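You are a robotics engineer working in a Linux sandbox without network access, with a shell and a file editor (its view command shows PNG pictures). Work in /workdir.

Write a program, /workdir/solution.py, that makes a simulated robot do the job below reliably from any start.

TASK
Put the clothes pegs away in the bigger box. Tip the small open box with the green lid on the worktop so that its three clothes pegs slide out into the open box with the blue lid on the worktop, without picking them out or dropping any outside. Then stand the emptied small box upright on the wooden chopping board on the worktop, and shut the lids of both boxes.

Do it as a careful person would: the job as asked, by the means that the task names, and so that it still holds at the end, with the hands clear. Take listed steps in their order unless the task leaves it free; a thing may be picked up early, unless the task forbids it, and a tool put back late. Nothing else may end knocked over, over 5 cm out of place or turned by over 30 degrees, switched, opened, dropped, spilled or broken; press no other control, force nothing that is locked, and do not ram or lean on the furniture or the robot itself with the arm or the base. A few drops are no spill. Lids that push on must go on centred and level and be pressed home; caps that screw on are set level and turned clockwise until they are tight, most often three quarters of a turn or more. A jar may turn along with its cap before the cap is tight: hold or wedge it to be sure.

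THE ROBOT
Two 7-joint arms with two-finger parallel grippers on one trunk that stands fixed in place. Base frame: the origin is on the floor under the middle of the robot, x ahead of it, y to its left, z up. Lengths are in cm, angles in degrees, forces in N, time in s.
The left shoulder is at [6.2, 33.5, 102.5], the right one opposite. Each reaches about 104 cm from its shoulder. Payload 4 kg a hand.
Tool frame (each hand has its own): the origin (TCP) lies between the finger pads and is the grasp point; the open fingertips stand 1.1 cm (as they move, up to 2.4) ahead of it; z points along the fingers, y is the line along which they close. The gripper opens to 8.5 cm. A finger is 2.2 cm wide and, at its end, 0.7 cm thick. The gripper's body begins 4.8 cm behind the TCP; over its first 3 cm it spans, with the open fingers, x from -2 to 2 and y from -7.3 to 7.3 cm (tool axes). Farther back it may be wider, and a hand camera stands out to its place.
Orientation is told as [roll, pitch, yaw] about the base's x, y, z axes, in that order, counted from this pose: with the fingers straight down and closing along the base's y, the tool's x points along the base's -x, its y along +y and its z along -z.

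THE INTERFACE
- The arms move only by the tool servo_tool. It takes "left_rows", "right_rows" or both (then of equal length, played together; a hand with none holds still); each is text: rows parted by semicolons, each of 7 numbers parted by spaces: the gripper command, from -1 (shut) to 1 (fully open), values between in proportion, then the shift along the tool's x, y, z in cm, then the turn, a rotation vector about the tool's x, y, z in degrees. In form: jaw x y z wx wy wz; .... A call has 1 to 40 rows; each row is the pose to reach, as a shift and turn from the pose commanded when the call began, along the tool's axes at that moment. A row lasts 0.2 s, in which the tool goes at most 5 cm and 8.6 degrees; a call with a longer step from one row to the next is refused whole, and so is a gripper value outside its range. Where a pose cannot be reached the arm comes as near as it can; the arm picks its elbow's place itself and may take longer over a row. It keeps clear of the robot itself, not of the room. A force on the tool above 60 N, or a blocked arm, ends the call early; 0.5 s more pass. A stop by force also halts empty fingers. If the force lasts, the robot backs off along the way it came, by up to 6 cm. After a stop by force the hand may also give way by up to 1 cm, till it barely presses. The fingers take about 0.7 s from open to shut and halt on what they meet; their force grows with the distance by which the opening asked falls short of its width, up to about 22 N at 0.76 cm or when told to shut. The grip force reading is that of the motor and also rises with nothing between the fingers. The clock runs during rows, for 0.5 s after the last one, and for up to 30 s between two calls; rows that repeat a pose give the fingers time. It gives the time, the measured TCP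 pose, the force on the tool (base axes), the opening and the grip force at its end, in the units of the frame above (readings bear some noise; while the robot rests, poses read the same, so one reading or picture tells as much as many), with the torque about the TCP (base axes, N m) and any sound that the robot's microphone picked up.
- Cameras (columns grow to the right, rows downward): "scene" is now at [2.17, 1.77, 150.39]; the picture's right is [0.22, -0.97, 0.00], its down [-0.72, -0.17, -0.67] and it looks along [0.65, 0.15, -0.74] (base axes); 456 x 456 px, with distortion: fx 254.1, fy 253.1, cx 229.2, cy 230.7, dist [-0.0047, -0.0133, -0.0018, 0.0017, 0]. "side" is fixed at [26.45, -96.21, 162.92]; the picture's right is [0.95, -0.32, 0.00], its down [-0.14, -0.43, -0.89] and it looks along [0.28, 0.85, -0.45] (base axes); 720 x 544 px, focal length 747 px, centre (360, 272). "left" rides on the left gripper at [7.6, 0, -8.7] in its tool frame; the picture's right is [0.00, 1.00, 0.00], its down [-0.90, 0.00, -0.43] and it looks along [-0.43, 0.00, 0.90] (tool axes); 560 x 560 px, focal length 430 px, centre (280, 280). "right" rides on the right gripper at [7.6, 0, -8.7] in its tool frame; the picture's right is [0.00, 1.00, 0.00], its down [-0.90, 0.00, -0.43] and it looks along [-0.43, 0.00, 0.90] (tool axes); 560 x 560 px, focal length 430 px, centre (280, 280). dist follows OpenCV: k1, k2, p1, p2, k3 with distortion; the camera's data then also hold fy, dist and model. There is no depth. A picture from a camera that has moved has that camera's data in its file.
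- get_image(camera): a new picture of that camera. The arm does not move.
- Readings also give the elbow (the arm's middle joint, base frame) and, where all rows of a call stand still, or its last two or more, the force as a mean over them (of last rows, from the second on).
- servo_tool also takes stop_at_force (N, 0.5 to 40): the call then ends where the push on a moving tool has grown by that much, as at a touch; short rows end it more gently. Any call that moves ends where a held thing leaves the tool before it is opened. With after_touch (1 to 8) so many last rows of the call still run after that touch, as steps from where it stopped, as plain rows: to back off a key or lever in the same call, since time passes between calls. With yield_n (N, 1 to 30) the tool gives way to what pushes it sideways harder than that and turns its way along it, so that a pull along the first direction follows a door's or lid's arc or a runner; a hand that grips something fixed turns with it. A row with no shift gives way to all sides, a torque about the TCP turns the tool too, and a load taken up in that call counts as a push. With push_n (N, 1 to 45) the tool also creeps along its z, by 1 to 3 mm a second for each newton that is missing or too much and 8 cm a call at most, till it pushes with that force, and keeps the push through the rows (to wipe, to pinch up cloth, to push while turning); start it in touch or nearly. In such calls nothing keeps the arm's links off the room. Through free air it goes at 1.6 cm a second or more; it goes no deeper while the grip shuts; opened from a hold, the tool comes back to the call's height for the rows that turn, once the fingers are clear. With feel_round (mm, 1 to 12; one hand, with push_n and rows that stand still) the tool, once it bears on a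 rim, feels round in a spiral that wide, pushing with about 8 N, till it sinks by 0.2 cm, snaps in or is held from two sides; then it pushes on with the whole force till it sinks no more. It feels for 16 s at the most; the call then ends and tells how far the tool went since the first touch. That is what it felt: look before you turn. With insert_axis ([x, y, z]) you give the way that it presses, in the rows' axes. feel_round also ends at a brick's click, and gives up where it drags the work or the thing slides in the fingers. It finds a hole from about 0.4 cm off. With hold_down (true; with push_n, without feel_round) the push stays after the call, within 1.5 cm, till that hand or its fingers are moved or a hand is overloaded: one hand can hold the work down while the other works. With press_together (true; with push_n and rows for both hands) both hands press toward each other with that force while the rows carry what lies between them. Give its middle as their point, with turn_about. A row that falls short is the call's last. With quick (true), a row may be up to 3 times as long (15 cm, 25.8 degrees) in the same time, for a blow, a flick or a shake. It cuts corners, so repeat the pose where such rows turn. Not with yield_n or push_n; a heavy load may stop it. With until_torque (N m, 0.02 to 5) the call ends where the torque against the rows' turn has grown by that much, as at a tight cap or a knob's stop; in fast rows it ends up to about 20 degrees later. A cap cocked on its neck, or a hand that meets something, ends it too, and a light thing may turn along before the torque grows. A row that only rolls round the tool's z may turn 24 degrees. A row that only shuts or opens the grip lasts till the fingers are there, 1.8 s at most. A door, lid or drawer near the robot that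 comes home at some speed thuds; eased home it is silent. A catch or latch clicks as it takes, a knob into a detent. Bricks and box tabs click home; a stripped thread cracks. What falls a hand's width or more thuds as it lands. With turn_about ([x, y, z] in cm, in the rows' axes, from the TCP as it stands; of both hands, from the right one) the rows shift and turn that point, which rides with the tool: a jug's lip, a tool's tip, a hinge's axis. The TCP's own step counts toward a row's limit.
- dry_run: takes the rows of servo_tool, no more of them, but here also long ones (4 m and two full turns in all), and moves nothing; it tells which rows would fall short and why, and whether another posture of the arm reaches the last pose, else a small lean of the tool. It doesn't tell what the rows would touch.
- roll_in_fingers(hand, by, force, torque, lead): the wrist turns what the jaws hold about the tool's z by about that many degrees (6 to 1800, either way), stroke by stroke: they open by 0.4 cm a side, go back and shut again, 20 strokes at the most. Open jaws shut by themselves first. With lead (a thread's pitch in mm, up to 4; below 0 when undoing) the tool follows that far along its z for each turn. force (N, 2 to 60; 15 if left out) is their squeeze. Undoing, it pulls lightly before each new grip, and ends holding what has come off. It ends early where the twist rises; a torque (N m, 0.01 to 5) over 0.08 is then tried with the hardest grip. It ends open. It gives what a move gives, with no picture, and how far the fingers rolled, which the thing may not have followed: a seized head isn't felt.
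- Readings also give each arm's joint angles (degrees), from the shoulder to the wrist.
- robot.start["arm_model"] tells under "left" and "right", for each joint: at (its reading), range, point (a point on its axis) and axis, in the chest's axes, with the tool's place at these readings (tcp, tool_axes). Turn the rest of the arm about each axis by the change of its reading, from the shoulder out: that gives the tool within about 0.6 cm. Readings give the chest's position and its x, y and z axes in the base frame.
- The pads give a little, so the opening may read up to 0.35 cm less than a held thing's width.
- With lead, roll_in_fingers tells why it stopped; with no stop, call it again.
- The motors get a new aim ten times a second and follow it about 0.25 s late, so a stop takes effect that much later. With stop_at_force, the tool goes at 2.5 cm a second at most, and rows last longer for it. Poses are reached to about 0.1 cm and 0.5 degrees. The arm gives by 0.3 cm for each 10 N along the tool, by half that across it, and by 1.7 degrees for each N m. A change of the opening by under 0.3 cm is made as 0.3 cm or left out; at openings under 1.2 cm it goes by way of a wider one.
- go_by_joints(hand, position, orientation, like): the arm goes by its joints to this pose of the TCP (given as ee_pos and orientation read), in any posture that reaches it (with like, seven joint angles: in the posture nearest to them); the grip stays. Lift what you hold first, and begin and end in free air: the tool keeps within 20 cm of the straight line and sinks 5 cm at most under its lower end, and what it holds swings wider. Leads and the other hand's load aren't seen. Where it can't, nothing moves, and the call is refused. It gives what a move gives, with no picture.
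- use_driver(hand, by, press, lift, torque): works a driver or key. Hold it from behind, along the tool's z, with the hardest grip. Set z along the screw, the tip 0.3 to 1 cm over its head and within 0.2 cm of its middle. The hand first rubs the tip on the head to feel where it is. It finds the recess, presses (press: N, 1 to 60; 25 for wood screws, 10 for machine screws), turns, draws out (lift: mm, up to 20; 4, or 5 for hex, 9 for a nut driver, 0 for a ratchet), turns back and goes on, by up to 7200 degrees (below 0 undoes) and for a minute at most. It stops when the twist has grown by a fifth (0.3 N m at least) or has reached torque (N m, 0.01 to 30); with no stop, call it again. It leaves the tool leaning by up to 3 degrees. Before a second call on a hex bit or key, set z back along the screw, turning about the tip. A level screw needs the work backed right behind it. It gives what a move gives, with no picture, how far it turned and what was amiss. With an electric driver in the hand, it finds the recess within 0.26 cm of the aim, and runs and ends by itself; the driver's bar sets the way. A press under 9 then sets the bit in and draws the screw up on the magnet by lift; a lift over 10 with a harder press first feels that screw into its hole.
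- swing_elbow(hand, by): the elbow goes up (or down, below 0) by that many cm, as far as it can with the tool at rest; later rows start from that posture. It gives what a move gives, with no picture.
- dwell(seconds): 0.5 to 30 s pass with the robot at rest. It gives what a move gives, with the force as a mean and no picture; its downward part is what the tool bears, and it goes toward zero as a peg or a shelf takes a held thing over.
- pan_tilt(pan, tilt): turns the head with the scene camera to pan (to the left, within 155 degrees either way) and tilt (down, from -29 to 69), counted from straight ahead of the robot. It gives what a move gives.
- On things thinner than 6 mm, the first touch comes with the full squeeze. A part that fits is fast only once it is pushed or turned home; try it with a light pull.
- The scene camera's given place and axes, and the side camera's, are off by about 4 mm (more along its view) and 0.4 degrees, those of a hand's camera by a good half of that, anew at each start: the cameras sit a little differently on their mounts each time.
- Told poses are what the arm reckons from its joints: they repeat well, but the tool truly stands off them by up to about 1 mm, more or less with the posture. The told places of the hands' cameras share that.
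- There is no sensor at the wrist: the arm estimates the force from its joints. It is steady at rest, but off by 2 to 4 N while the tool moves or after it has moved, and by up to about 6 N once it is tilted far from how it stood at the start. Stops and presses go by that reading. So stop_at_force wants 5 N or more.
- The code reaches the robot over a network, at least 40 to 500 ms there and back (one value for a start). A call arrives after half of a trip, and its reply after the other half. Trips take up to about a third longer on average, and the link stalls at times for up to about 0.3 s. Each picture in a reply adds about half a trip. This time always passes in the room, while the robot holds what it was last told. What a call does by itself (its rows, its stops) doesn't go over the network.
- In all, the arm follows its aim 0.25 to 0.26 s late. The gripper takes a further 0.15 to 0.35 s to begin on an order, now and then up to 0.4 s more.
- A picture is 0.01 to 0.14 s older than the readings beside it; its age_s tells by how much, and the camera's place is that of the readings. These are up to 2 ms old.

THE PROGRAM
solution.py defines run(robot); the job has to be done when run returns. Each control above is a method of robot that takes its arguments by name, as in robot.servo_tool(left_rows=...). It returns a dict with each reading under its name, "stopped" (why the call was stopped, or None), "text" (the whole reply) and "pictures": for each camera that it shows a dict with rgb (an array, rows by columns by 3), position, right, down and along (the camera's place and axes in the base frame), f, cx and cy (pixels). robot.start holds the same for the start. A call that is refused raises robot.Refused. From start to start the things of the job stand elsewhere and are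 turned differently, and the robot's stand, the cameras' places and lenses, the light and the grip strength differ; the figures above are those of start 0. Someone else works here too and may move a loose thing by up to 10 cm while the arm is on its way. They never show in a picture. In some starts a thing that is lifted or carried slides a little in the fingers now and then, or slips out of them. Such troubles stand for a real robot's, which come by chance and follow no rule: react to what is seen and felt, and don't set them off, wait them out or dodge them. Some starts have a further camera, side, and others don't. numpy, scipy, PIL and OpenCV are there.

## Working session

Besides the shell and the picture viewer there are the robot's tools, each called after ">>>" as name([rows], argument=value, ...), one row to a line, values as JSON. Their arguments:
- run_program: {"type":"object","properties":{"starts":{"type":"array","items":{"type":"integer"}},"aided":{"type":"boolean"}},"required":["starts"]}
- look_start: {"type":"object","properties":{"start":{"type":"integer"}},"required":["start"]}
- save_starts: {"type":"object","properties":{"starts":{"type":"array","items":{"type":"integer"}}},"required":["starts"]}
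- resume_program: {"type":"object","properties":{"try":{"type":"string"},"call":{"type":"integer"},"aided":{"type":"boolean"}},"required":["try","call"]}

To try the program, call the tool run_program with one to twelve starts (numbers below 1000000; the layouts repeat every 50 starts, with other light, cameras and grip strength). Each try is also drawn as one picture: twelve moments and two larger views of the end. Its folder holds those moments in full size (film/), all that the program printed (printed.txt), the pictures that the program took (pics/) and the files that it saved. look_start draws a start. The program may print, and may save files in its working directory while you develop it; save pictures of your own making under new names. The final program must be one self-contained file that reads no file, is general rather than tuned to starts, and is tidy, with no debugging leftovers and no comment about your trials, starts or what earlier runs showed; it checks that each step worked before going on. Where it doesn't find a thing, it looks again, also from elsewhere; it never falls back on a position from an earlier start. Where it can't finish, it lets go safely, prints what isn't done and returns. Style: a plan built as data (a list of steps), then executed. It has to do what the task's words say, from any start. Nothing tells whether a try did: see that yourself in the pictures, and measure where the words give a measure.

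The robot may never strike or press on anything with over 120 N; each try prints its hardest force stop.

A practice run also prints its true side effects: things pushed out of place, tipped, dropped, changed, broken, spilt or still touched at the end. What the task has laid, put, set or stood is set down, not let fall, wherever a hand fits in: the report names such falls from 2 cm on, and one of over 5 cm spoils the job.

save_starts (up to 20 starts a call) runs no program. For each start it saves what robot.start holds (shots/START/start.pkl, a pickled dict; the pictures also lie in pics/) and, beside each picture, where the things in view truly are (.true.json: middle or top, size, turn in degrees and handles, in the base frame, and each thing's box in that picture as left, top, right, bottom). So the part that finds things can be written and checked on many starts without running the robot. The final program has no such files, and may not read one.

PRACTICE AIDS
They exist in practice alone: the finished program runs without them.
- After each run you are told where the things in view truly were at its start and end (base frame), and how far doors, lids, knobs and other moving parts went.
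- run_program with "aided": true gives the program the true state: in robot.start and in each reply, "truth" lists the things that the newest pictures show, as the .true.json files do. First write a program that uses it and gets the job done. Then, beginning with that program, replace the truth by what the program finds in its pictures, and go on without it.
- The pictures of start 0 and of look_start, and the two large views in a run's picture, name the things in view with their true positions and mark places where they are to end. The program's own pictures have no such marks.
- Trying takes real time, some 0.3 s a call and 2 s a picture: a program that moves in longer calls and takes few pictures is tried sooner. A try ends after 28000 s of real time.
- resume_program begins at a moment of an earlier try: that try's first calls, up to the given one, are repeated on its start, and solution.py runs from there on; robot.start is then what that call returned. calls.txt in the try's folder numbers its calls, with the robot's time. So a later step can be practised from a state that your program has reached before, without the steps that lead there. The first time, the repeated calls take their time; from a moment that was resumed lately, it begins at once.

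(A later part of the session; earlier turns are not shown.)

```bash
cd /workdir; cat src/a_base.py src/b_vision.py
```

```text
"""Tip the clothes pegs into the lunch box, stand the small box on the board, shut both lids.

Lengths are in cm and angles in degrees. Poses are 4 x 4 matrices in the robot's base frame.
A box's frame lies at the middle of its underside, x along its length and y toward its hinge.
"""
import heapq
import itertools
import math
from dataclasses import dataclass, replace

import cv2
import numpy as np
from scipy.ndimage import map_coordinates
from scipy.optimize import least_squares
from scipy.spatial.distance import cdist
from scipy.spatial.transform import Rotation

HANDS = ('right', 'left')
WORKTOP = 92.0
BOARD_SIZE = np.array([40.0, 30.0, 1.3])
BOARD_TOP = WORKTOP + BOARD_SIZE[2]
LID_OPEN = 115.0
LID_ANGLES = (0.0, 18.0, 36.0, 55.0, 75.0, 95.0, LID_OPEN)
LID_THICKNESS = 0.36
OPEN, SHUT = 1.0, -1.0


class Setback(Exception):
    """A step did not work out; it may be tried again after a new look."""


# ---------------------------------------------------------------- geometry

def shift(x=0.0, y=0.0, z=0.0):
    pose = np.eye(4)
    pose[:3, 3] = x, y, z
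    return pose


def turn(axis, angle):
    """A turn about the x, y or z axis."""
    i, j = {'x': (1, 2), 'y': (2, 0), 'z': (0, 1)}[axis]
    pose = np.eye(4)
    pose[i, i] = pose[j, j] = math.cos(math.radians(angle))
    pose[j, i] = math.sin(math.radians(angle))
    pose[i, j] = -pose[j, i]
    return pose


def inverse(pose):
    return np.linalg.inv(pose)


def place(pose, points):
    return np.asarray(points, float) @ pose[:3, :3].T + pose[:3, 3]


def rotation_vector(pose):
    return np.degrees(cv2.Rodrigues(np.ascontiguousarray(pose[:3, :3]))[0].ravel())


def from_vectors(position, rotation=(0.0, 0.0, 0.0)):
    pose = shift(*position)
    pose[:3, :3] = cv2.Rodrigues(np.radians(np.asarray(rotation, float)))[0]
    return pose


def gap(a, b):
    """The distance and the angle between two poses."""
    step = inverse(a) @ b
    return np.linalg.norm(step[:3, 3]), np.linalg.norm(rotation_vector(step))


def heading(pose):
    return math.degrees(math.atan2(pose[1, 0], pose[0, 0]))


def wrap(angle):
    return (angle + 180.0) % 360.0 - 180.0


def ramp(value, low, high):
    return np.clip((value - low) / (high - low), 0.0, 1.0)


def grid(*axes):
    return np.stack(np.meshgrid(*axes, indexing='ij'), -1).reshape(-1, len(axes)).astype(float)


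def block_distance(points, half):
    """Signed distance from a block of these half sizes around the origin."""
    over = np.abs(points) - half
    return np.sqrt((np.maximum(over, 0.0) ** 2).sum(-1)) + np.minimum(over.max(-1), 0.0)


def between(poses, step=3.0, swing=7.0):
    """The poses, with more between them so that no step is longer than these limits."""
    dense = [poses[0]]
    for a, b in zip(poses, poses[1:]):
        move = inverse(a) @ b
        along, about = move[:3, 3], rotation_vector(move)
        count = max(1, math.ceil(max(np.linalg.norm(along) / step, np.linalg.norm(about) / swing)))
        dense += [a @ from_vectors(along * i / count, about * i / count) for i in range(1, count + 1)]
    return dense


# ---------------------------------------------------------------- the things of the job

@dataclass(frozen=True)
class Box:
    name: str
    colour: str
    length: float
    width: float
    height: float
    pose: np.ndarray = None
    lid: float = LID_OPEN

    @property
    def position(self):
        return self.pose[:3, 3]

    def hinge(self, angle=None):
        """The lid's frame in the box's: x along the hinge, y across the lid, z out of its top."""
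        angle = self.lid if angle is None else angle
        return shift(0, self.width / 2, self.height + 0.2) @ turn('z', 180) @ turn('x', angle) @ shift(z=0.12)

    def lid_outline(self):
        x, y, tab = self.length / 2 - 0.1, self.width - 0.1, 0.18 * self.length
        return np.array([(-x, 0.1), (x, 0.1), (x, y), (tab, y), (tab, y + 1.0),
                         (-tab, y + 1.0), (-tab, y), (-x, y)])

    def lid_points(self):
        return grid(np.linspace(-0.44, 0.44, 7) * self.length, np.linspace(0.09, 0.91, 5) * self.width, [0])

    def side_distance(self, points):
        """Signed distance from the box's outline seen from above, for points in its frame."""
        return block_distance(points[..., :2], np.array([self.length, self.width]) / 2 - 1.2) - 1.2

    def body_distance(self, points):
        local = place(inverse(self.pose), points)
        side, z = self.side_distance(local), local[..., 2]
        wall = np.hypot(np.maximum(np.abs(side + 0.15) - 0.15, 0), np.maximum(z - self.height, 0))
        return np.minimum(wall, np.hypot(np.maximum(side, 0), np.maximum(z - 0.3, 0)))

    def lid_distance(self, points):
        local = place(inverse(self.pose @ self.hinge() @ shift(y=self.width / 2)), points)
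        plate = block_distance(local, np.array([self.length, self.width, LID_THICKNESS]) / 2)
        tab = block_distance(local, np.array([0.18 * self.length, self.width / 2 + 0.9, LID_THICKNESS / 2]))
        return np.minimum(plate, tab)

    def distance(self, points):
        return np.minimum(self.body_distance(points), self.lid_distance(points))


SMALL_BOX = Box('small box', 'green', 11.0, 8.0, 4.5)
LUNCH_BOX = Box('lunch box', 'blue', 17.0, 12.0, 6.0)


# ---------------------------------------------------------------- seeing

class View:
    """A picture with its camera, and how much each pixel looks like each thing.

    Colours are judged against the worktop's tint, which takes out the camera's colour cast.
    The robot is given as spheres (x, y, z, radius); what it may hide speaks against nothing.
    """

    def __init__(self, picture, robot, tint=None, sideways=None):
        self.axes = np.array([picture['right'], picture['down'], picture['along']], float)
        self.origin = np.array(picture['position'], float) + (sideways or 0.0) * self.axes[0]
        self.doubt = ([0.4, 0.4, 0.6], 0.007) if sideways is None else ([0.03, 0.2, 0.2], 0.003)
        self.focal = np.array([picture['f'], picture.get('fy', picture['f'])], float)
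        self.centre = np.array([picture['cx'], picture['cy']], float) - 0.5
        self.dist = picture.get('dist')
        self.rgb = np.asarray(picture['rgb'], np.float32)
        self.size = np.array(self.rgb.shape[1::-1])
        log = np.log(cv2.GaussianBlur(self.rgb, (0, 0), 0.8) + 6.0)
        red, blue = log[..., 0] - log[..., 1], log[..., 2] - log[..., 1]
        if tint is None:
            worktop = grid(np.arange(45, 75), np.arange(-35, 15), [WORKTOP])
            worktop = worktop[self.project(worktop)[1]]
            tint = [np.median(self.read(c, worktop)[0]) for c in (red, blue)] if len(worktop) else [0.0, -0.2]
        self.tint = tint
        red, blue = red - tint[0], blue - tint[1]
        self.light = log.mean(-1)
        self.colour = {
            'green': np.minimum(ramp(-red, 0.1, 0.22), ramp(-blue, -0.08, 0.1)),
            'blue': ramp(blue - red, 0.2, 0.38),
            'wood': np.minimum(ramp(red, 0.12, 0.22), ramp(-blue, 0.03, 0.15)) * ramp(-red, -0.9, -0.7),
            'peg': ramp(np.maximum(np.abs(blue - red), red), 0.85, 1.0),
        }
        self.hidden = self.silhouette(robot)
        bare = (1 - ramp(blue - red, 0.03, 0.11)) * ramp(self.light, 3.2, 3.7)
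        in_front = np.maximum(self.hidden, np.maximum(self.colour['green'], self.colour['blue']))
        # Greys and blacks say little against a colour, as they may be glare or shade. Greys speak for a milky wall.
        against = (0.15 + 0.85 * bare) * (1 - in_front)
        self.evidence = {name: match - (1 - match) * against for name, match in self.colour.items()}
        self.evidence['wall'] = (ramp(self.light, 3.2, 3.7) - 2 * bare) * (1 - in_front)

    def silhouette(self, spheres):
        mask = np.zeros(self.rgb.shape[:2], np.float32)
        local = (spheres[:, :3] - self.origin) @ self.axes.T
        for (x, y, depth), radius in zip(local, 1.2 * spheres[:, 3] + 0.5):
            if depth > radius:
                scale = self.focal[0] / depth
                cv2.circle(mask, np.int32(self.centre + scale * np.array([x, y])).tolist(), int(scale * radius), 1.0, -1)
        return mask

    def rays(self, colour):
        """The directions in which the largest patches of a colour are seen."""
        _, _, stats, centres = cv2.connectedComponentsWithStats((self.colour[colour] > 0.5).astype(np.uint8))
        largest = [i for i in np.argsort(-stats[1:, cv2.CC_STAT_AREA])[:5] + 1 if stats[i, cv2.CC_STAT_AREA] > 40]
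        return np.c_[(centres[largest] - self.centre) / self.focal, np.ones(len(largest))] @ self.axes

    def project(self, points):
        """The pixels of points, and whether each lies in the picture."""
        local = (points - self.origin) @ self.axes.T
        flat = local[..., :2] / np.maximum(local[..., 2:], 0.1)
        inside = (local[..., 2] > 1.0) & (np.abs(flat).max(-1) < 1.3)
        if self.dist is not None:
            k1, k2, p1, p2, k3 = self.dist
            x, y = np.moveaxis(np.clip(flat, -1.3, 1.3), -1, 0)
            r = x * x + y * y
            gain = 1 + r * (k1 + r * (k2 + r * k3))
            flat = np.stack([x * gain + 2 * p1 * x * y + p2 * (r + 2 * x * x),
                             y * gain + 2 * p2 * x * y + p1 * (r + 2 * y * y)], -1)
        pixels = flat * self.focal + self.centre
        return pixels, inside & (pixels >= 0).all(-1) & (pixels <= self.size - 1).all(-1)

    def read(self, image, points):
        """An image's values at points in the room (0 out of view), and which are in view."""
        pixels, inside = self.project(points)
        index = np.rint(pixels * inside[..., None]).astype(int)
        return image[index[..., 1], index[..., 0]] * inside, inside


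def sample(image, pixels):
    return map_coordinates(image, [pixels[..., 1], pixels[..., 0]], order=1, mode='nearest')


def finger_offsets(view, tool):
    """How far a hand's camera sits to the right of its told place, by the open fingertips."""
    offsets = np.arange(-24, 24.1, 0.5)
    errors = []
    for side in (-1, 1):
        edge = place(tool, grid(np.linspace(-0.7, 0.3, 9), [4.25 * side], [0.9]))
        inward = view.project(edge)[0][:, None] - side * offsets[:, None] * [1, 0]
        light = sample(view.light, inward)
        rise = light[:, 4:] - light[:, :-4] - 0.5 * (light[:, :-4] - light.min(1)[:, None])
        errors.append(offsets[2:-2][rise.argmax(1)] * ((edge - view.origin) @ view.axes[2]) / view.focal[0])
    left, right = errors
    return list((right - left)[np.abs(left + right) < 0.7] / 2)


def at_spots(spots, points):
    """Points of a thing's frame in the room, with the thing at each (x, y, z, yaw)."""
    cos, sin = np.cos(np.radians(spots[:, 3:])), np.sin(np.radians(spots[:, 3:]))
    x, y, z = np.transpose(points)
    return np.stack([cos * x - sin * y, sin * x + cos * y, 0 * cos + z], -1) + spots[:, None, :3]


def facing_share(view, middle, normal):
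    """How squarely a view looks at flat patches."""
    ray = middle - view.origin
    return np.abs((ray * normal).sum(-1)) / np.linalg.norm(ray, axis=-1) + 0.05


def box_scores(views, box, spots):
    """How well the box fits the views at each spot: its lid's colour on the lid and not around it, and its walls."""
    hinge, size = box.hinge(), np.array([box.length, box.width, 0])
    beside = np.vstack([grid([-0.66, 0.66], [0.25, 0.6, 0.95], [0]), grid([-0.35, 0.35], [-0.2, 1.25], [0])]) * size
    walls = grid([-0.45, -0.15, 0.15, 0.45], [-0.45, 0, 0.45], [0]) * size + [0, 0, box.height / 2]
    lid, beside, walls = (at_spots(spots, points) for points in (place(hinge, box.lid_points()), place(hinge, beside), walls))
    normals = at_spots(spots, [hinge[:3, 2]])[:, 0] - spots[:, :3]
    return sum(facing_share(view, lid.mean(1), normals)
               * (view.read(view.evidence[box.colour], lid)[0].mean(1) - 0.7 * view.read(view.colour[box.colour], beside)[0].mean(1))
               + 0.12 * view.read(view.evidence['wall'], walls)[0].mean(1) for view in views)


def best_spot(score, spots, step, swing, keep=8):
    """The spot that scores best, climbing in ever finer steps from the best few."""
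    around = grid([-1, 0, 1], [-1, 0, 1], [0], [-1, 0, 1]) * [step, step, 0, swing]
    values = score(spots)
    spots = spots[np.argsort(-values)[:keep]]
    for scale in (1.0, 1.0, 0.6, 2.0, 1.5, 1.0, 0.6, 0.6, 0.4, 0.4, 0.25, 0.25, 0.12, 0.12):
        trials = spots[:, None] + around * scale
        values = score(trials.reshape(-1, 4)).reshape(len(spots), -1)
        spots, values = trials[np.arange(len(spots)), values.argmax(1)], values.max(1)
    return spots[values.argmax()], values.max()


def spot_pose(spot):
    return shift(*spot[:3]) @ turn('z', spot[3])


def coverage(views, colour, points):
    """The largest share of these points that one of the views shows in this colour."""
    return max(view.read(view.colour[colour], points)[0].mean() for view in views)


def lid_edges(view, box, reach):
    """Points of the lid's outline (lid frame), with the pixels and normals of the edges seen there."""
    lid = box.pose @ box.hinge()
    eye = place(inverse(lid), view.origin)
    corners = box.lid_outline()
    points, ahead = [], []
    for a, b in zip(corners, np.roll(corners, -1, 0)):
        length = np.linalg.norm(b - a)
        along = (b - a) / length
        shows_rim = (eye[:2] - a) @ [along[1], -along[0]] > 0
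        face = np.sign(eye[2]) * LID_THICKNESS / 2 * (-1 if shows_rim else 1)
        for distance in np.arange(0.5, length - 0.4, 0.4):
            points.append([*(a + along * distance), face])
            ahead.append([*along, 0])
    points = np.array(points)
    pixels, inside = view.project(place(lid, points))
    tangent = view.project(place(lid, points + 0.1 * np.array(ahead)))[0] - pixels
    normals = np.sign(eye[2]) * tangent[:, ::-1] * [-1, 1] / (np.linalg.norm(tangent, axis=1)[:, None] + 1e-9)
    span = max(3.0, reach * view.focal[0] / np.linalg.norm(eye))
    offsets = np.arange(-span - 2, span + 2.01, 0.5)
    lines = pixels[:, None] + offsets[:, None] * normals[:, None]
    match = sample(view.colour[box.colour], lines)
    index = np.cumsum(match - 0.5, 1).argmax(1)
    found = pixels + offsets[index, None] * normals
    across = found[:, None] + np.arange(-3.25, 3.3, 0.5)[:, None] * normals[:, None]
    match = sample(view.colour[box.colour], across)
    colours = np.stack([sample(view.rgb[..., c], across) for c in range(3)], -1)
    contrast = colours[:, :2].mean(1) - colours[:, -2:].mean(1)
    share = ((colours - colours[:, -2:].mean(1)[:, None]) * contrast[:, None]).sum(-1)
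    share = np.clip(share / ((contrast ** 2).sum(-1)[:, None] + 1e-9), 0, 1)
    found += (0.5 * share.sum(1) - 3.5)[:, None] * normals
    good = (inside & (np.abs(offsets[index]) <= span) & (match[:, 2] > 0.5) & (match[:, -2] < 0.5)
            & (sample(view.hidden, across[:, -1]) < 0.5) & (found > 4).all(1) & (found < view.size - 5).all(1))
    return points[good], found[good], normals[good]


def lid_shares(view, box, offset=(0.0, 0.0, 0.0)):
    """How much of the lid a view shows in its colour, and how much is plainly missing. Grazing views count little."""
    lid = box.pose @ box.hinge()
    evidence = view.read(view.evidence[box.colour], place(lid, box.lid_points()) + offset @ view.axes)[0]
    share = facing_share(view, lid[:3, 3], lid[:3, 2])
    return share * np.maximum(evidence, 0).mean(), share * ramp(share, 0.15, 0.5) * (evidence < -0.5).mean()


@dataclass
class Fit:
    """A box laid on the views: how many edge points agree with it, and its lid's shares summed over the views."""
    box: Box
    support: float
    shown: float
    missing: float

    @property
    def sound(self):
        return self.support > 15 and self.missing < 0.22 * self.shown


def fit_lid(views, box, moved, spreads, reaches=(1.5, 0.8, 0.4)):
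    """Lay the lid's outline on its edges in the views.

    moved(values) gives the box changed by values of about the size of spreads. Each view may be a little out of line.
    """
    count = len(spreads)
    slack = [view.doubt[0] + view.doubt[1] * np.linalg.norm(view.origin - box.position) for view in views]
    scale = np.concatenate([spreads, *slack])
    values = np.zeros(len(scale))
    for reach in reaches:
        edges = [lid_edges(view, moved(values[:count] * scale[:count]), reach) for view in views]

        def errors(trial):
            sized = trial * scale
            changed = moved(sized[:count])
            lid = changed.pose @ changed.hinge()
            return np.concatenate([
                ((view.project(place(lid, points) + offset @ view.axes)[0] - found) * normals).sum(1)
                for view, offset, (points, found, normals) in zip(views, sized[count:].reshape(-1, 3), edges)])

        def softened(trial):
            error = errors(trial)
            return np.r_[np.sign(error) * np.sqrt(np.log1p(error ** 2)), trial]

        values = least_squares(softened, values, max_nfev=25).x
    box = moved(values[:count] * scale[:count])
    offsets = (values * scale)[count:].reshape(-1, 3)
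    shown, missing = np.sum([lid_shares(view, box, offset) for view, offset in zip(views, offsets)], 0)
    return Fit(box, np.exp(-errors(values) ** 2).sum() - 0.5 * values @ values, shown, missing)


def fit_standing(views, box, spread, lid_spread):
    def moved(v):
        return replace(box, pose=shift(*v[:2]) @ box.pose @ turn('z', v[2]), lid=box.lid + v[3])
    return fit_lid(views, box, moved, [spread, spread, 5 * spread, lid_spread])


def surprise(known, spots, lid):
    """What speaks against a box being so far from how it was last known."""
    if known.pose is None:
        return 0.0
    return (0.15 * ramp(np.abs(wrap(spots[:, 3] - heading(known.pose))), 40, 120) + 0.1 * ramp(abs(lid - known.lid), 10, 40)
            + 0.1 * ramp(np.linalg.norm(spots[:, :3] - known.position, axis=1), 11, 20))


def box_fits(views, box, levels, angles, room):
    """Fits of the box, standing anywhere in the front of the worktop, to the patches of its lid's colour."""
    rays = [(view.origin, ray) for view in views for ray in view.rays(box.colour) if ray[2] < -0.05]
    rough = []
    for level, angle in itertools.product(levels, angles if rays else ()):
        trial, yaws = replace(box, lid=angle), grid([0], [0], [level], np.arange(0, 360, 12))
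        middles = at_spots(yaws, place(trial.hinge(), [(0, box.width / 2, 0)]))[:, 0]
        spots = np.vstack([yaws + np.c_[origin[:2] + ray[:2] * (middles[0, 2] - origin[2]) / ray[2] - middles[:, :2], 0 * yaws[:, 2:]]
                           for origin, ray in rays])

        def score(spots, trial=trial):
            return box_scores(views, trial, spots) - surprise(box, spots, trial.lid) - 9 * ~room.bears(spots[:, :3])

        spot, value = best_spot(score, spots, 2.5, 12.0)
        rough.append((value, replace(trial, pose=spot_pose(spot))))
    rough.sort(key=lambda entry: -entry[0])
    return [fit_standing(views, trial, 3.0, 0.4 if len(angles) == 1 else 10.0) for value, trial in rough[:3] if value > 0]


def find_box(views, box, levels, angles, room):
    """The box as the views show it, or None. If it has a pose, it is taken to be there unless it looks otherwise."""
    def merit(fit):
        spot = np.array([[*fit.box.position, heading(fit.box.pose)]])
        score = fit.shown - fit.missing + box_scores(views, fit.box, spot) - 3 * surprise(box, spot, fit.box.lid)
        return fit.support + 50 * score[0]

    fits = [(merit(fit), fit.shown > 0.2, fit.box) for fit in box_fits(views, box, levels, angles, room) if fit.sound]
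    if box.pose is not None:
        # A glimpse of the lid does not tell where a box is, but it does tell that it has stayed.
        fit = fit_standing(views, replace(box, lid=angles[0]), 0.4, 0.4) if len(angles) == 1 else fit_standing(views, box, 0.4, 4.0)
        if fit.sound:
            fits.append((1.15 * merit(fit) + 10, True, fit.box if fit.shown > 0.2 or fit.support > 40 else box))
    _, sure, best = max(fits, key=lambda entry: entry[0], default=(0, False, None))
    return best if sure else None


def peg_share(view, box):
    """The share of a box's floor that the view shows in a peg's strong colour, leaving out what the lid hides."""
    floor = place(box.pose, grid(np.linspace(-1, 1, 40) * (box.length / 2 - 0.7),
                                 np.linspace(-1, 1, 30) * (box.width / 2 - 0.6), [1.0]))
    sight = (view.origin - floor) / np.linalg.norm(view.origin - floor, axis=1)[:, None]
    unhidden = box.lid_distance(floor + np.arange(22)[:, None, None] * sight).min(0) > 1.0
    return (view.read(view.colour['peg'], floor)[0] * unhidden).mean()


def find_edge(views):
    """The x of the worktop's front edge: the last sharp line, going in, that runs across the views."""
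    xs, ys = np.arange(24, 52, 0.25), np.arange(-35, 16, 1.0)
    lines = []
    for view in views:
        light, inside = view.read(view.light, grid(xs, ys, [WORKTOP]).reshape(len(xs), len(ys), 3))
        inside = inside.all(0)
        if inside.sum() >= 15:
            change = np.abs(np.median((light[3:] - light[:-3])[:, inside], axis=1))
            lines += list(xs[1:-2][change > 0.1][-1:])
    return float(np.median(lines)) if lines else None


def find_board(views, known=None):
    """The board's pose, or None. It is taken to be where it was known unless it looks otherwise."""
    points = grid(np.linspace(-0.47, 0.47, 13), np.linspace(-0.46, 0.46, 10), [1]) * BOARD_SIZE
    beside = np.vstack([grid([-0.55, 0.55], np.linspace(-0.4, 0.4, 5), [0.5]),
                        grid(np.linspace(-0.4, 0.4, 6), [-0.57, 0.57], [0.5])]) * BOARD_SIZE

    def score(spots):
        return sum(view.read(view.evidence['wood'], at_spots(spots, points))[0].mean(1)
                   - 0.5 * view.read(view.colour['wood'], at_spots(spots, beside))[0].mean(1) for view in views)

    spot, value = best_spot(score, grid(np.arange(35, 90, 5), np.arange(-60, 70, 5), [WORKTOP], np.arange(0, 180, 15)), 5.0, 15.0)
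    unmoved = known is not None and score(np.array([[*known[:3, 3], heading(known)]]))[0] > 0.9 * value
    pose = known if unmoved else spot_pose(spot)
    return pose if value > 0.5 and coverage(views, 'wood', place(pose, points)) > 0.25 else None
```

```bash
cd /workdir; cat src/c_robot.py src/d_plan.py
```

```text
# ---------------------------------------------------------------- shapes and the room

POINT_AHEAD = np.array([[0, 0, 1, 0], [0, -1, 0, 0], [1, 0, 0, 0], [0, 0, 0, 1]], float)
POINT_DOWN = np.diag([-1.0, 1.0, -1.0, 1.0])


def pointing(position, yaw, pitch, roll=0.0):
    """A tool pose that points along yaw and down by pitch, with the camera on top."""
    return shift(*position) @ turn('z', yaw) @ turn('y', pitch) @ turn('x', roll) @ POINT_AHEAD


def rod(a, b, radius, spacing=1.3):
    """A row of spheres (x, y, z, radius) from a to b."""
    count = math.ceil(np.linalg.norm(np.subtract(a, b)) / spacing) + 1
    return np.c_[np.linspace(a, b, count), np.full(count, radius)]


def moved_shape(pose, shape):
    return np.c_[place(pose, shape[:, :3]), shape[:, 3]]


def hand_shape(jaw):
    """The hand as spheres in its tool frame."""
    parts = [rod((0, 0, -10.5), (0, 0, -31), 4.1, 2.6), rod((0, -1.5, -7), (0, 1.5, -7), 2.4, 3),
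             rod((6.2, -3, -15.4), (6.2, 3, -15.4), 2.1, 2), rod((8.1, 0, -9.7), (4, 0, -11.6), 2.0, 2)]
    parts += [rod((-4.0, y, -9), (-4.0, y, -11), 1.3, 2) for y in (-1, 1)]
    share = (jaw + 1) / 2
    joints = (share * np.array([(4.75, 0.6), (4.9, -2.4), (6.5, -3.4), (6.4, -8.2)])
              + (1 - share) * np.array([(0.35, 1.9), (0.7, -1.4), (2.3, -2.2), (5.6, -6.2)]))
    for x, side, (link, radius) in itertools.product((-0.65, 0.65), (-1, 1), enumerate((0.5, 0.8, 0.9))):
        (y0, z0), (y1, z1) = joints[link:link + 2]
        parts.append(rod((x, side * y0, z0), (x, side * y1, z1), radius, 1.6))
    return np.vstack(parts)


SLIM_HAND = hand_shape(OPEN)[::3]
LINK_SPHERES = 18
LOW_ELBOW = WORKTOP + 22


def box_shape(box):
    """A box with its lid as spheres in its own frame."""
    x, y = box.length / 2 - 0.4, box.width / 2 - 0.4
    loops = [[(-x, -y, z), (x, -y, z), (x, y, z), (-x, y, z)] for z in (0.5, box.height - 0.4)]
    loops.append(place(box.hinge(), np.c_[box.lid_outline(), np.zeros(8)]))
    return np.vstack([rod(loop[i - 1], loop[i], 0.35, 2.0)[1:] for loop in loops for i in range(len(loop))])


# Blocks to keep out of, as corners; x counts from the worktop's front edge.
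FURNITURE = np.array([
    [(-2, -200, 0), (200, 200, WORKTOP)],       # worktop
    [(24.5, -200, 136.5), (200, 200, 300)],     # wall cupboards
    [(20.5, -200, 145), (200, 200, 156)],       # their handles
    [(17, -78, 117), (28, -50, 140)],           # hanging towel
    [(66, -200, 0), (200, 200, 300)],           # wall
], float)
BACK_ROW = np.array([
    [(41, -51, 0), (60, -26, 105)],             # mug
    [(49, -14, 0), (60, 6, 101)],               # fruit
    [(43, 7, 0), (70, 40, 119)],                # kettle
    [(58, -80, 0), (70, 40, 135)],              # bottle, tap and socket
], float)
# The robot's own stand, mast and head, and the bounds of the room that it has, in the base frame.
STAND = np.array([
    [(-30, -60, 0), (20, 60, 92)],
    [(-6, -4, 0), (4, 4, 143)],
    [(-7, -8, 143), (7, 8, 162)],
    [(-200, -200, 0), (-25, 200, 300)],
    [(-200, -200, 0), (200, -88, 300)],
    [(-200, 88, 0), (200, 200, 300)],
], float)


def blocks_distance(points, blocks):
    return np.min([block_distance(points - (low + high) / 2, (high - low) / 2) for low, high in blocks], 0)


@dataclass
class Room:
    """What the arms have to keep clear of. Distances have the safety margins taken off."""
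    edge: float = 30.0
    board: np.ndarray = None
    small: Box = None
    lunch: Box = None

    def back_distance(self, points):
        return blocks_distance(points - [self.edge, 0, 0], BACK_ROW)

    def distance(self, points):
        distance = np.minimum(blocks_distance(points - [self.edge, 0, 0], FURNITURE), blocks_distance(points, STAND))
        if self.board is not None:
            half = BOARD_SIZE * [0.5, 0.5, 1] + [1, 1, 0]
            distance = np.minimum(distance, block_distance(place(inverse(self.board), points), half))
        for box in (self.small, self.lunch):
            if box is not None:
                distance = np.minimum(distance, box.distance(points) - 0.6)
        return distance

    def clearance(self, shape, poses):
        """The least gap between a shape at these poses and the room."""
        points = np.stack([place(pose, shape[:, :3]) for pose in poses])
        return (self.distance(points) - shape[:, 3]).min()

    def crowding(self, shape, poses):
        """How deep a shape at these poses gets into the back of the worktop, where other things stand."""
        points = np.stack([place(pose, shape[:, :3]) for pose in poses])
        return max(0.0, (shape[:, 3] - self.back_distance(points)).max())

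    def bears(self, points):
        """Whether a box could stand at each point: on the board, or on the worktop before its back row."""
        over_board = block_distance(place(inverse(self.board), points)[:, :2], BOARD_SIZE[:2] / 2)
        on_worktop = (over_board > -2) & (np.abs(points[:, 0] - self.edge - 26) < 27)
        return np.where(points[:, 2] > WORKTOP + 0.5, over_board < 2, on_worktop)

    def on_board(self, box, margin):
        corners = place(inverse(self.board) @ box.pose, grid([-0.5, 0.5], [-0.5, 0.5], [0]) * [box.length, box.width, 0])
        return bool((np.abs(corners[:, :2]) < BOARD_SIZE[:2] / 2 - margin).all())


# ---------------------------------------------------------------- the arms

class Arm:
    """One arm: its kinematics, its readings and the calls that move it."""

    def __init__(self, robot, readings, name):
        self.robot, self.readings, self.name = robot, readings, name
        self.outward = 1 if name == 'left' else -1
        self.clicks = 0
        self.jaw = float(np.clip(self.width / 4.25 - 1, SHUT, OPEN))
        model = readings['arm_model'][name]
        chest = shift(*readings['chest position'])
        chest[:3, :3] = np.transpose(readings['chest axes'])
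        self.rest = np.array(model['at'], float)
        self.low, self.high = np.array(model['range'], float).T
        self.points = place(chest, model['point'])
        self.axes = np.array(model['axis']) @ chest[:3, :3].T
        self.axes /= np.linalg.norm(self.axes, axis=1)[:, None]
        self.skews = np.cross(np.eye(3), self.axes[:, None])
        self.tool = shift(*model['tcp'])
        self.tool[:3, :3] = Rotation.from_matrix(np.transpose(model['tool_axes'])).as_matrix()
        self.tool = chest @ self.tool

    @property
    def pose(self):
        pose = shift(*self.readings[self.name + '_ee_pos'])
        pose[:3, :3] = Rotation.from_euler('xyz', self.readings[self.name + '_orientation'], degrees=True).as_matrix()
        return pose @ POINT_DOWN

    @property
    def joints(self):
        return np.array(self.readings[self.name + '_joint angles'], float)

    @property
    def width(self):
        return self.readings[self.name + '_width']

    @property
    def elbow_height(self):
        return self.readings[self.name + '_elbow'][2]

    def holds(self, widths):
        return widths[0] < self.width < widths[1]

    def chain(self, joints):
        """The tool's pose, and a point on and the direction of each joint's axis."""
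        angle = np.radians(joints - self.rest)[:, None, None]
        links = np.tile(np.eye(4), (7, 1, 1))
        links[:, :3, :3] += np.sin(angle) * self.skews + (1 - np.cos(angle)) * (self.skews @ self.skews)
        links[:, :3, 3] = self.points - np.einsum('nij,nj->ni', links[:, :3, :3], self.points)
        for i in range(1, 7):
            links[i] = links[i - 1] @ links[i]
        points = np.einsum('nij,nj->ni', links[:, :3, :3], self.points) + links[:, :3, 3]
        return links[-1] @ self.tool, points, np.einsum('nij,nj->ni', links[:, :3, :3], self.axes)

    def shape(self, joints, hand=None):
        """The upper arm and forearm, and the hand if its shape is given, as spheres in the room."""
        tool, points, _ = self.chain(joints)
        shares = np.linspace(0.2, 1, LINK_SPHERES // 2)[:, None]
        links = np.vstack([points[a] + shares * (points[b] - points[a]) for a, b in ((1, 3), (3, 5))])
        links = np.c_[links, np.repeat([6.5, 5.4], len(shares))]
        return links if hand is None else np.vstack([links, moved_shape(tool, hand)])

    def solve(self, pose, joints, fixed=None, rounds=12):
        """Joint angles near the given ones that put the tool at the pose, limits aside; or None."""
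        for _ in range(rounds):
            tool, points, axes = self.chain(joints)
            error = np.r_[pose[:3, 3] - tool[:3, 3], 30 * np.radians(rotation_vector(pose[:3, :3] @ tool[:3, :3].T))]
            if error @ error < 0.01:
                return joints
            lever = tool[:3, 3] - points
            rates = np.hstack([axes[:, [1, 2, 0]] * lever[:, [2, 0, 1]] - axes[:, [2, 0, 1]] * lever[:, [1, 2, 0]], 30 * axes])
            if fixed is not None:
                rates[fixed] = 0.0
            change = np.degrees(rates @ np.linalg.solve(rates.T @ rates + 2 * np.eye(6), error))
            joints = joints + change * min(1.0, 25 / np.abs(change).max())
        return None

    def slack(self, joints):
        return np.minimum(joints - self.low, self.high - joints).min()

    def postures(self, pose):
        """Elbow-up postures for a pose, with the elbow more or less far out and the wrist either way."""
        for swing in (0, -25, -50, -75, 25):
            joints = self.solve(pose, np.array([10.0, 35, swing, 95, -90, -60, 0]), fixed=2, rounds=40)
            if joints is not None:
                flipped = self.solve(pose, joints * [1, 1, 1, 1, 1, -1, 1] + [0, 0, 0, 0, 180, 0, 180])
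                yield from (wrap(q) for q in (joints, flipped) if q is not None and self.slack(wrap(q)) > 6)

    def track(self, poses, joints):
        """The postures in which the arm would follow the poses, or None if it could not."""
        path, least = [], min(5.0, self.slack(joints) - 1)
        for pose in between(poses, 4.0, 10.0):
            solved = self.solve(pose, joints)
            if solved is None or self.slack(solved) < least or np.abs(solved - joints).max() > 32:
                return None
            joints = solved
            path.append(joints)

    def servo(self, steps, **options):
        rows = ';'.join(' '.join(f'{value:.3f}' for value in (self.jaw, *step[:3, 3], *rotation_vector(step)))
                        for step in steps)
        reply = self.robot.servo_tool(**{self.name + '_rows': rows}, **options)
        self.readings.update(reply)
        self.clicks += any('heard' in line and 'click' in line for line in reply['text'].splitlines())
        return reply

    def follow(self, poses, step=3.0, swing=7.0, force=None):
        """Move through the poses. With force, stop at a touch and tell whether there was one.

        With its wrist nearly straight the arm may drop its elbow, so it then goes bit by bit and lifts it again.
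        """
        rows = between([self.pose, *poses], step, swing)[1:]
        path = self.track([self.pose, *poses], self.joints)
        wary = force is None and (path is None or np.abs(path[:, 5]).min() < 25)
        count = 6 if wary else 40
        options = {} if force is None else {'stop_at_force': force}
        for first in range(0, len(rows), count):
            origin, part, elbow = inverse(self.pose), rows[first:first + count], self.elbow_height
            stopped = self.servo([origin @ row for row in part], **options)['stopped']
            if stopped and force is not None:
                return True
            distance, angle = gap(self.pose, part[-1])
            if wary and self.elbow_height < min(LOW_ELBOW, elbow - 3):
                self.readings.update(self.robot.swing_elbow(hand=self.name, by=LOW_ELBOW + 8 - self.elbow_height))
            if stopped or distance > 1.2 or angle > 4.0:
                raise Setback(f'the {self.name} arm stopped short ({stopped or "out of reach"})')
        return False

    def retrace(self, poses, **pace):
        """Go back through the poses, from the nearest one to the first."""
        nearest = int(np.argmin([np.dot(gap(self.pose, pose), (1, 0.2)) for pose in poses]))
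        self.follow(poses[nearest::-1], **pace)

    def grip(self, jaw):
        self.jaw = jaw
        self.servo([np.eye(4)] * 3)

    def swing(self, postures):
        """Go through the postures by the joints, in hops short enough to keep to the checked way."""
        for goal in postures:
            start = self.joints
            count = math.ceil(np.max(np.abs(goal - start) / [35, 35, 45, 45, 70, 45, 120]))
            for hop in range(1, count + 1):
                joints = start + (goal - start) * hop / count
                pose = self.chain(joints)[0]
                angles = Rotation.from_matrix((pose @ POINT_DOWN)[:3, :3]).as_euler('xyz', degrees=True)
                self.readings.update(self.robot.go_by_joints(
                    hand=self.name, position=pose[:3, 3].tolist(), orientation=angles.tolist(), like=joints.tolist()))
                if self.readings['stopped']:
                    raise Setback(f'the {self.name} arm was stopped ({self.readings["stopped"]})')


# ---------------------------------------------------------------- ways of doing each thing

LIP = np.array([0.0, -SMALL_BOX.width / 2, SMALL_BOX.height])
POUR_ROLLS = (0, 30, 55, 75, 90, 100, 110, 120, 130)
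END_APPROACH = ((-5.1, 8), (-5.1, 1.2), (0, 0))
SIDESTEPS = ((0, 0), (0, 4), (-4, 0), (0, -4), (-4, 4), (-4, -4), (4, 0), (-7, 0), (0, 7), (0, -7))
DETOURS = ((0, 0, 0.5), (0, -14, 0.9), (0, 14, 0.9), (8, 0, 0.1), (-8, -16, 0.9), (-8, 16, 0.9), (0, 0, 1.0))
LID_HANDOVER = 35.0
AJAR = -0.3
PINCH_WIDTHS = (0.08, 1.0)
BOX_WIDTHS = (7.3, 8.3)


@dataclass
class Way:
    """One way for a hand to do a thing: the tool poses that it would go through."""
    cost: float
    poses: list
    hands: tuple = HANDS
    detail: object = None

    def __lt__(self, other):
        return self.cost < other.cost


def facing(side):
    """Turns the small box so that its lid is on the hand's left (side 1) or right (side -1)."""
    return turn('z', 90 - 90 * side)


def end_grip(side):
    """The tool's pose in the small box's frame when the fingers span the box from one end."""
    return facing(side) @ pointing((-3.35, 0, 2.1), 0, 23)


def end_approach(box, side):
    """Tool poses that lead to the end grip: a high one, one to look from, and the grip itself."""
    start, tool = box.pose @ facing(side), end_grip(1)
    return [start @ shift(x, 0, z) @ tool for x, z in END_APPROACH]


def loaded_shape(box, grip, jaw=OPEN):
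    """The hand with the box in it, in the tool frame; grip is the tool's pose in the box's frame."""
    return np.vstack([hand_shape(jaw), moved_shape(inverse(grip), box_shape(box))])


def clear_way(stops, gaps, patience):
    """A short way from the first posture to the second by way of others, or None.

    gaps(postures) tells the room to spare in several respects. Each may be less than 3 cm only near an end where it is so.
    """
    spare = gaps(stops)
    margins = np.minimum(3.0, spare - 0.3)
    usable = [1, *np.flatnonzero(spare[2:].min(1) > 1.5) + 2]
    weighted = stops * [1, 1, 0.6, 1, 0.5, 0.7, 0.25]
    lengths = cdist(weighted, weighted) + 10
    queue, reached = [(0.0, 0.0, [0])], set()
    while queue and patience:
        _, length, way = heapq.heappop(queue)
        last = way[-1]
        if last in reached:
            continue
        if last:
            patience -= 1
            line = np.linspace(*stops[way[-2:]], 3 + int(lengths[way[-2], last] / 5))
            needed = np.linspace(*margins[way[-2:]], len(line))
            if (gaps(line[2::4]) < needed[2::4]).any() or (gaps(line) < needed).any():
                continue
        if last == 1:
            return list(stops[way[1:]])
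        reached.add(last)
        for stop in usable:
            so_far = length + lengths[last, stop]
            heapq.heappush(queue, (so_far + 1.5 * lengths[stop, 1] * (stop != 1), so_far, [*way, stop]))
    return None


def way_out(room, shape, start):
    """Poses that bring a held thing from under whatever hangs over it."""
    for x, y in SIDESTEPS:
        poses = [start, shift(z=2) @ start, shift(x, y, 2) @ start] if x or y else [start]
        rise = between([shift(z=1) @ poses[-1], shift(z=14) @ poses[-1]], 1.5)
        if room.clearance(shape, between(poses, 1.0)[1:] + rise) > -0.1 and room.clearance(shape, rise[2:]) > 0.5:
            return poses
    return [start]


def carry_routes(room, shape, start, goal, pivot, spin=None):
    """Clear ways up, across and down for a held thing that only turns about the vertical.

    Each is as low as it can be. A detour shifts the way's middle and tells the share of the turn made by then.
    """
    out = way_out(room, shape, start)
    floor = min(start[2, 3], goal[2, 3])
    start, goal = out[-1] @ pivot, goal @ pivot
    spin = heading(goal @ inverse(start)) if spin is None else spin
    for x, y, early in DETOURS:
        across = []
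        for share in np.linspace(0, 1, 5):
            pose = turn('z', np.interp(share, (0, 0.5, 1), (0, early, 1)) * spin) @ start
            pose[:3, 3] = (1 - share) * start[:3, 3] + share * goal[:3, 3] + (1 - abs(2 * share - 1)) * np.array([x, y, 0])
            across.append(pose @ inverse(pivot))
        for lift in (3, 5, 7, 9, 12, 15, 18, 21, 24):
            raised = [shift(z=max(0.0, floor + lift - pose[2, 3])) @ pose for pose in across]
            dense = between(raised, 2.5, 10)
            if room.clearance(shape[::4], dense[::3]) > 0.9 and room.clearance(shape, dense) > 0.9:
                ends = between([across[0], raised[0]], 1.5)[1:] + between([raised[-1], across[-1]], 1.5)[:-1]
                if room.clearance(shape, ends) > -0.1:
                    yield [*out[1:], *raised, across[-1]]
                break


def tipped(side, yaw, slope, roll):
    """The small box's pose with its lip at the origin, rolled over the lip, its far end sloping down."""
    return (turn('z', yaw) @ turn('y', slope * min(1.0, roll / 55)) @ turn('x', side * roll)
            @ facing(side) @ shift(*-LIP))


def lowest_lip(lunch, shape, poses, places):
    """How low the lip can sink over each place, for each of these poses of the shape about the lip."""
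    points = np.stack([place(pose, shape[:, :3]) for pose in poses])[None] + places[:, None, None]
    height = np.full(points.shape[:2], 30.0)
    for _ in range(9):
        raised = points + height[..., None, None] * [0, 0, 1]
        room = np.minimum(lunch.distance(raised), raised[..., 2] - WORKTOP) - shape[:, 3]
        height -= np.minimum(1.15 * (room.min(-1) - 1.0), 12.0)
    return height


def pours(room, small, side, grip, rolls=POUR_ROLLS):
    """Ways to tip the small box over the lunch box: low, and with the pegs landing far from its walls."""
    lunch = room.lunch
    shape = loaded_shape(small, grip)
    places = place(lunch.pose, grid(np.arange(-5, 5.1, 0.5), np.arange(-4, 4.1, 0.5), [0]))
    ways = []
    for yaw, slope in itertools.product(range(-90, 91, 10), (4, 12, 22)):
        landing = place(turn('z', yaw), grid([-2.5 + 0.1 * slope, 5.5 + 0.13 * slope], [-0.5 * side, -5.5 * side], [0]))
        margin = -lunch.side_distance(place(inverse(lunch.pose), places[:, None] + landing)).max(1) - 0.3
        good = np.argsort(-margin)[:32:2]
        good = good[margin[good] > 0.6]
        if not len(good):
            continue
        tools = [tipped(side, yaw, slope, roll) @ grip for roll in rolls]
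        height = lowest_lip(lunch, shape[::2], [tools[5], tools[-1]], places[good]).max(1)
        best = good[np.argmin(np.maximum(height, 8) - 2.5 * margin[good])]
        heights = np.maximum(lowest_lip(lunch, shape, tools, places[best][None])[0], 6.5)
        heights = np.maximum.accumulate(heights[::-1])[::-1]
        poses = [shift(*places[best]) @ shift(z=z) @ tool for z, tool in zip(heights, tools)]
        if replace(room, small=None).clearance(shape, between(poses, 2.0, 10)) > 0:
            ways.append(Way(max(heights[5], 8) - 2.5 * margin[best] + 0.06 * slope + 0.01 * abs(yaw)
                            + 0.7 * room.crowding(shape, poses), poses, detail=(side, yaw, slope, round(float(margin[best]), 1))))
    return sorted(ways)


def rim_grips(box):
    """The tool's poses in a box's frame when the fingers pinch one of its free walls from above."""
    x, y, z = box.length / 2 - 0.14, box.width / 2 - 0.14, box.height + 0.5
    return [pointing(position, yaw, 90) for position, yaw in
            (((0, -y, z), 0), ((0, -y, z), 180), ((-x, -0.7, z), -90), ((x, -0.7, z), -90))]


def rim_moves(room, goal):
    """Ways to move the small box by its rim to another pose."""
    small, rest = room.small, replace(room, small=None)
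    spin = wrap(heading(goal) - heading(small.pose))
    for grip, turned in itertools.product(rim_grips(small), (spin, spin - math.copysign(360, spin))):
        start, end = small.pose @ grip, goal @ grip
        above = [shift(z=z) @ pose for z in (0, 3, 6) for pose in (start, end)]
        if abs(turned) > 230 or rest.clearance(hand_shape(AJAR), above) < 0:
            continue
        routes = carry_routes(rest, loaded_shape(small, grip, AJAR), start, end, inverse(grip), turned)
        for route in itertools.islice(routes, 2):
            yield Way(0.01 * abs(turned) + 0.2 * abs(grip[0, 3]), [above[-2], start, *route, above[-1]], detail=grip)


def free_stands(room, side, yaw):
    """Poses on the worktop, the nearest first, where the small box has room for the end grip."""
    rest, shape = replace(room, small=None), loaded_shape(room.small, end_grip(side))
    spots = grid(room.edge + np.arange(11, 30, 3), np.arange(-24, 25, 3), [WORKTOP])
    for spot in spots[np.argsort(np.linalg.norm(spots - room.small.position, axis=1))]:
        box = replace(room.small, pose=shift(*spot) @ turn('z', yaw) @ facing(side))
        if replace(rest, board=None).distance(box.position + [0, 0, 9]) < 6:
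            continue
        poses = [shift(0, y, 0.5) @ pose for pose in end_approach(box, side) for y in (-1.5, 1.5)]
        if rest.clearance(shape, poses) > 0.3 and not rest.crowding(shape, poses):
            yield box.pose


def board_stands(room, small, side):
    """Poses for the small box on the board with what they cost, the middle of the board first."""
    stands = []
    for x, y, yaw in grid([0, -3, -6, 3], [0, -3, -6, -9, 3], range(-45, 76, 15)):
        pose = shift(*room.board[:2, 3], BOARD_TOP) @ shift(x, y) @ turn('z', yaw) @ facing(side)
        if room.on_board(replace(small, pose=pose), 2.0):
            stands.append((0.6 * math.hypot(x, y) + 0.02 * abs(yaw - 15), pose))
    return sorted(stands, key=lambda stand: stand[0])


def lid_pinch(box, end, slant):
    """Tool poses that pinch a lid's corner from one end of the box and turn the lid most of the way."""
    corner = shift(end * (box.length / 2 - 1.5), box.width - 1.3, 0)
    tool = corner @ turn('y', 90 - 90 * -end) @ turn('z', -slant) @ turn('x', -90) @ POINT_AHEAD
    arc = [box.pose @ box.hinge(angle) @ tool for angle in np.linspace(box.lid, LID_HANDOVER, 12)]
    return [arc[0] @ shift(z=-9), *arc, arc[-1] @ shift(z=-6)]


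def lid_pinches(room):
    rest, shape = replace(room, small=None), hand_shape(AJAR)
    for end, slant in itertools.product((-1, 1), (20, 30, 45, 60, 75)):
        poses = lid_pinch(room.small, end, slant)
        if rest.clearance(shape, poses) > 0.5:
            yield Way(0.02 * slant + room.crowding(shape, poses), poses, detail=(end, slant))


def lid_push(box, attitude):
    """Tool poses in which the shut fingertips lead a lid down, and the lid's angle at each.

    The side of the fingers takes the lid by its edge until the lid has come round under their tips.
    """
    hinge = box.pose @ box.hinge(0) @ shift(z=-0.12)
    turned = inverse(hinge) @ attitude
    turned[:3, 3] = 0
    wrist = math.degrees(math.atan2(-turned[2, 2], -turned[1, 2]))
    angles = [box.lid + 12, *np.linspace(box.lid + 4, 0, 2 + int(box.lid / 7))]
    poses = []
    for angle, spare in zip(angles, [0.7] + [0] * len(angles)):
        _, back, out = turn('x', min(angle, wrist))[:3, :3].T
        edge = place(turn('x', angle), (0, box.width + 0.9, 0.3))
        depth = 1.0 + 1.4 * ramp(wrist - angle, 0, 30)
        tip = edge - depth * back + (spare + np.abs(out @ turned[:3, :3]) @ [1.1, 0.7, 0.5]) * out
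        poses.append(hinge @ shift(*tip) @ turned @ shift(z=-1.9))
    return poses, np.minimum(angles, box.lid), wrist


def lid_pushes(room, box):
    shape = hand_shape(SHUT)
    knuckles = shape[shape[:, 2] < -0.9]
    rest = replace(room, **{'small' if box.colour == SMALL_BOX.colour else 'lunch': None})
    for yaw, pitch, roll in grid(range(-75, 76, 15), (32, 40, 50, 62, 76), (0, -35, 35, -70, 70)):
        attitude = pointing((0, 0, 0), yaw, pitch, roll)
        poses, angles, wrist = lid_push(box, attitude)
        if wrist < min(box.lid + 12, 36):
            continue
        entry = shift(z=max(2.0, 0.3 * box.width - 0.03 * wrist)) @ poses[0] @ shift(z=-5)
        path = [entry, *poses, shift(z=4) @ poses[-1] @ shift(z=-3)]
        if rest.clearance(shape, path[::3]) < 0.5:
            continue
        spare = min((replace(box, lid=angle).distance(place(pose, knuckles[:, :3])) - knuckles[:, 3]).min()
                    for pose, angle in list(zip(poses, angles))[1::2])
        if spare > 0.0:
            yield Way(0.12 * max(0, min(box.lid, 88) - wrist) + 0.04 * max(0, wrist - 115) + 0.01 * abs(roll)
                      + 0.03 * max(0, 60 - pitch) + 3 * max(0, 0.7 - spare) + room.crowding(shape, path[::3]),
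                      path, detail=attitude)
```

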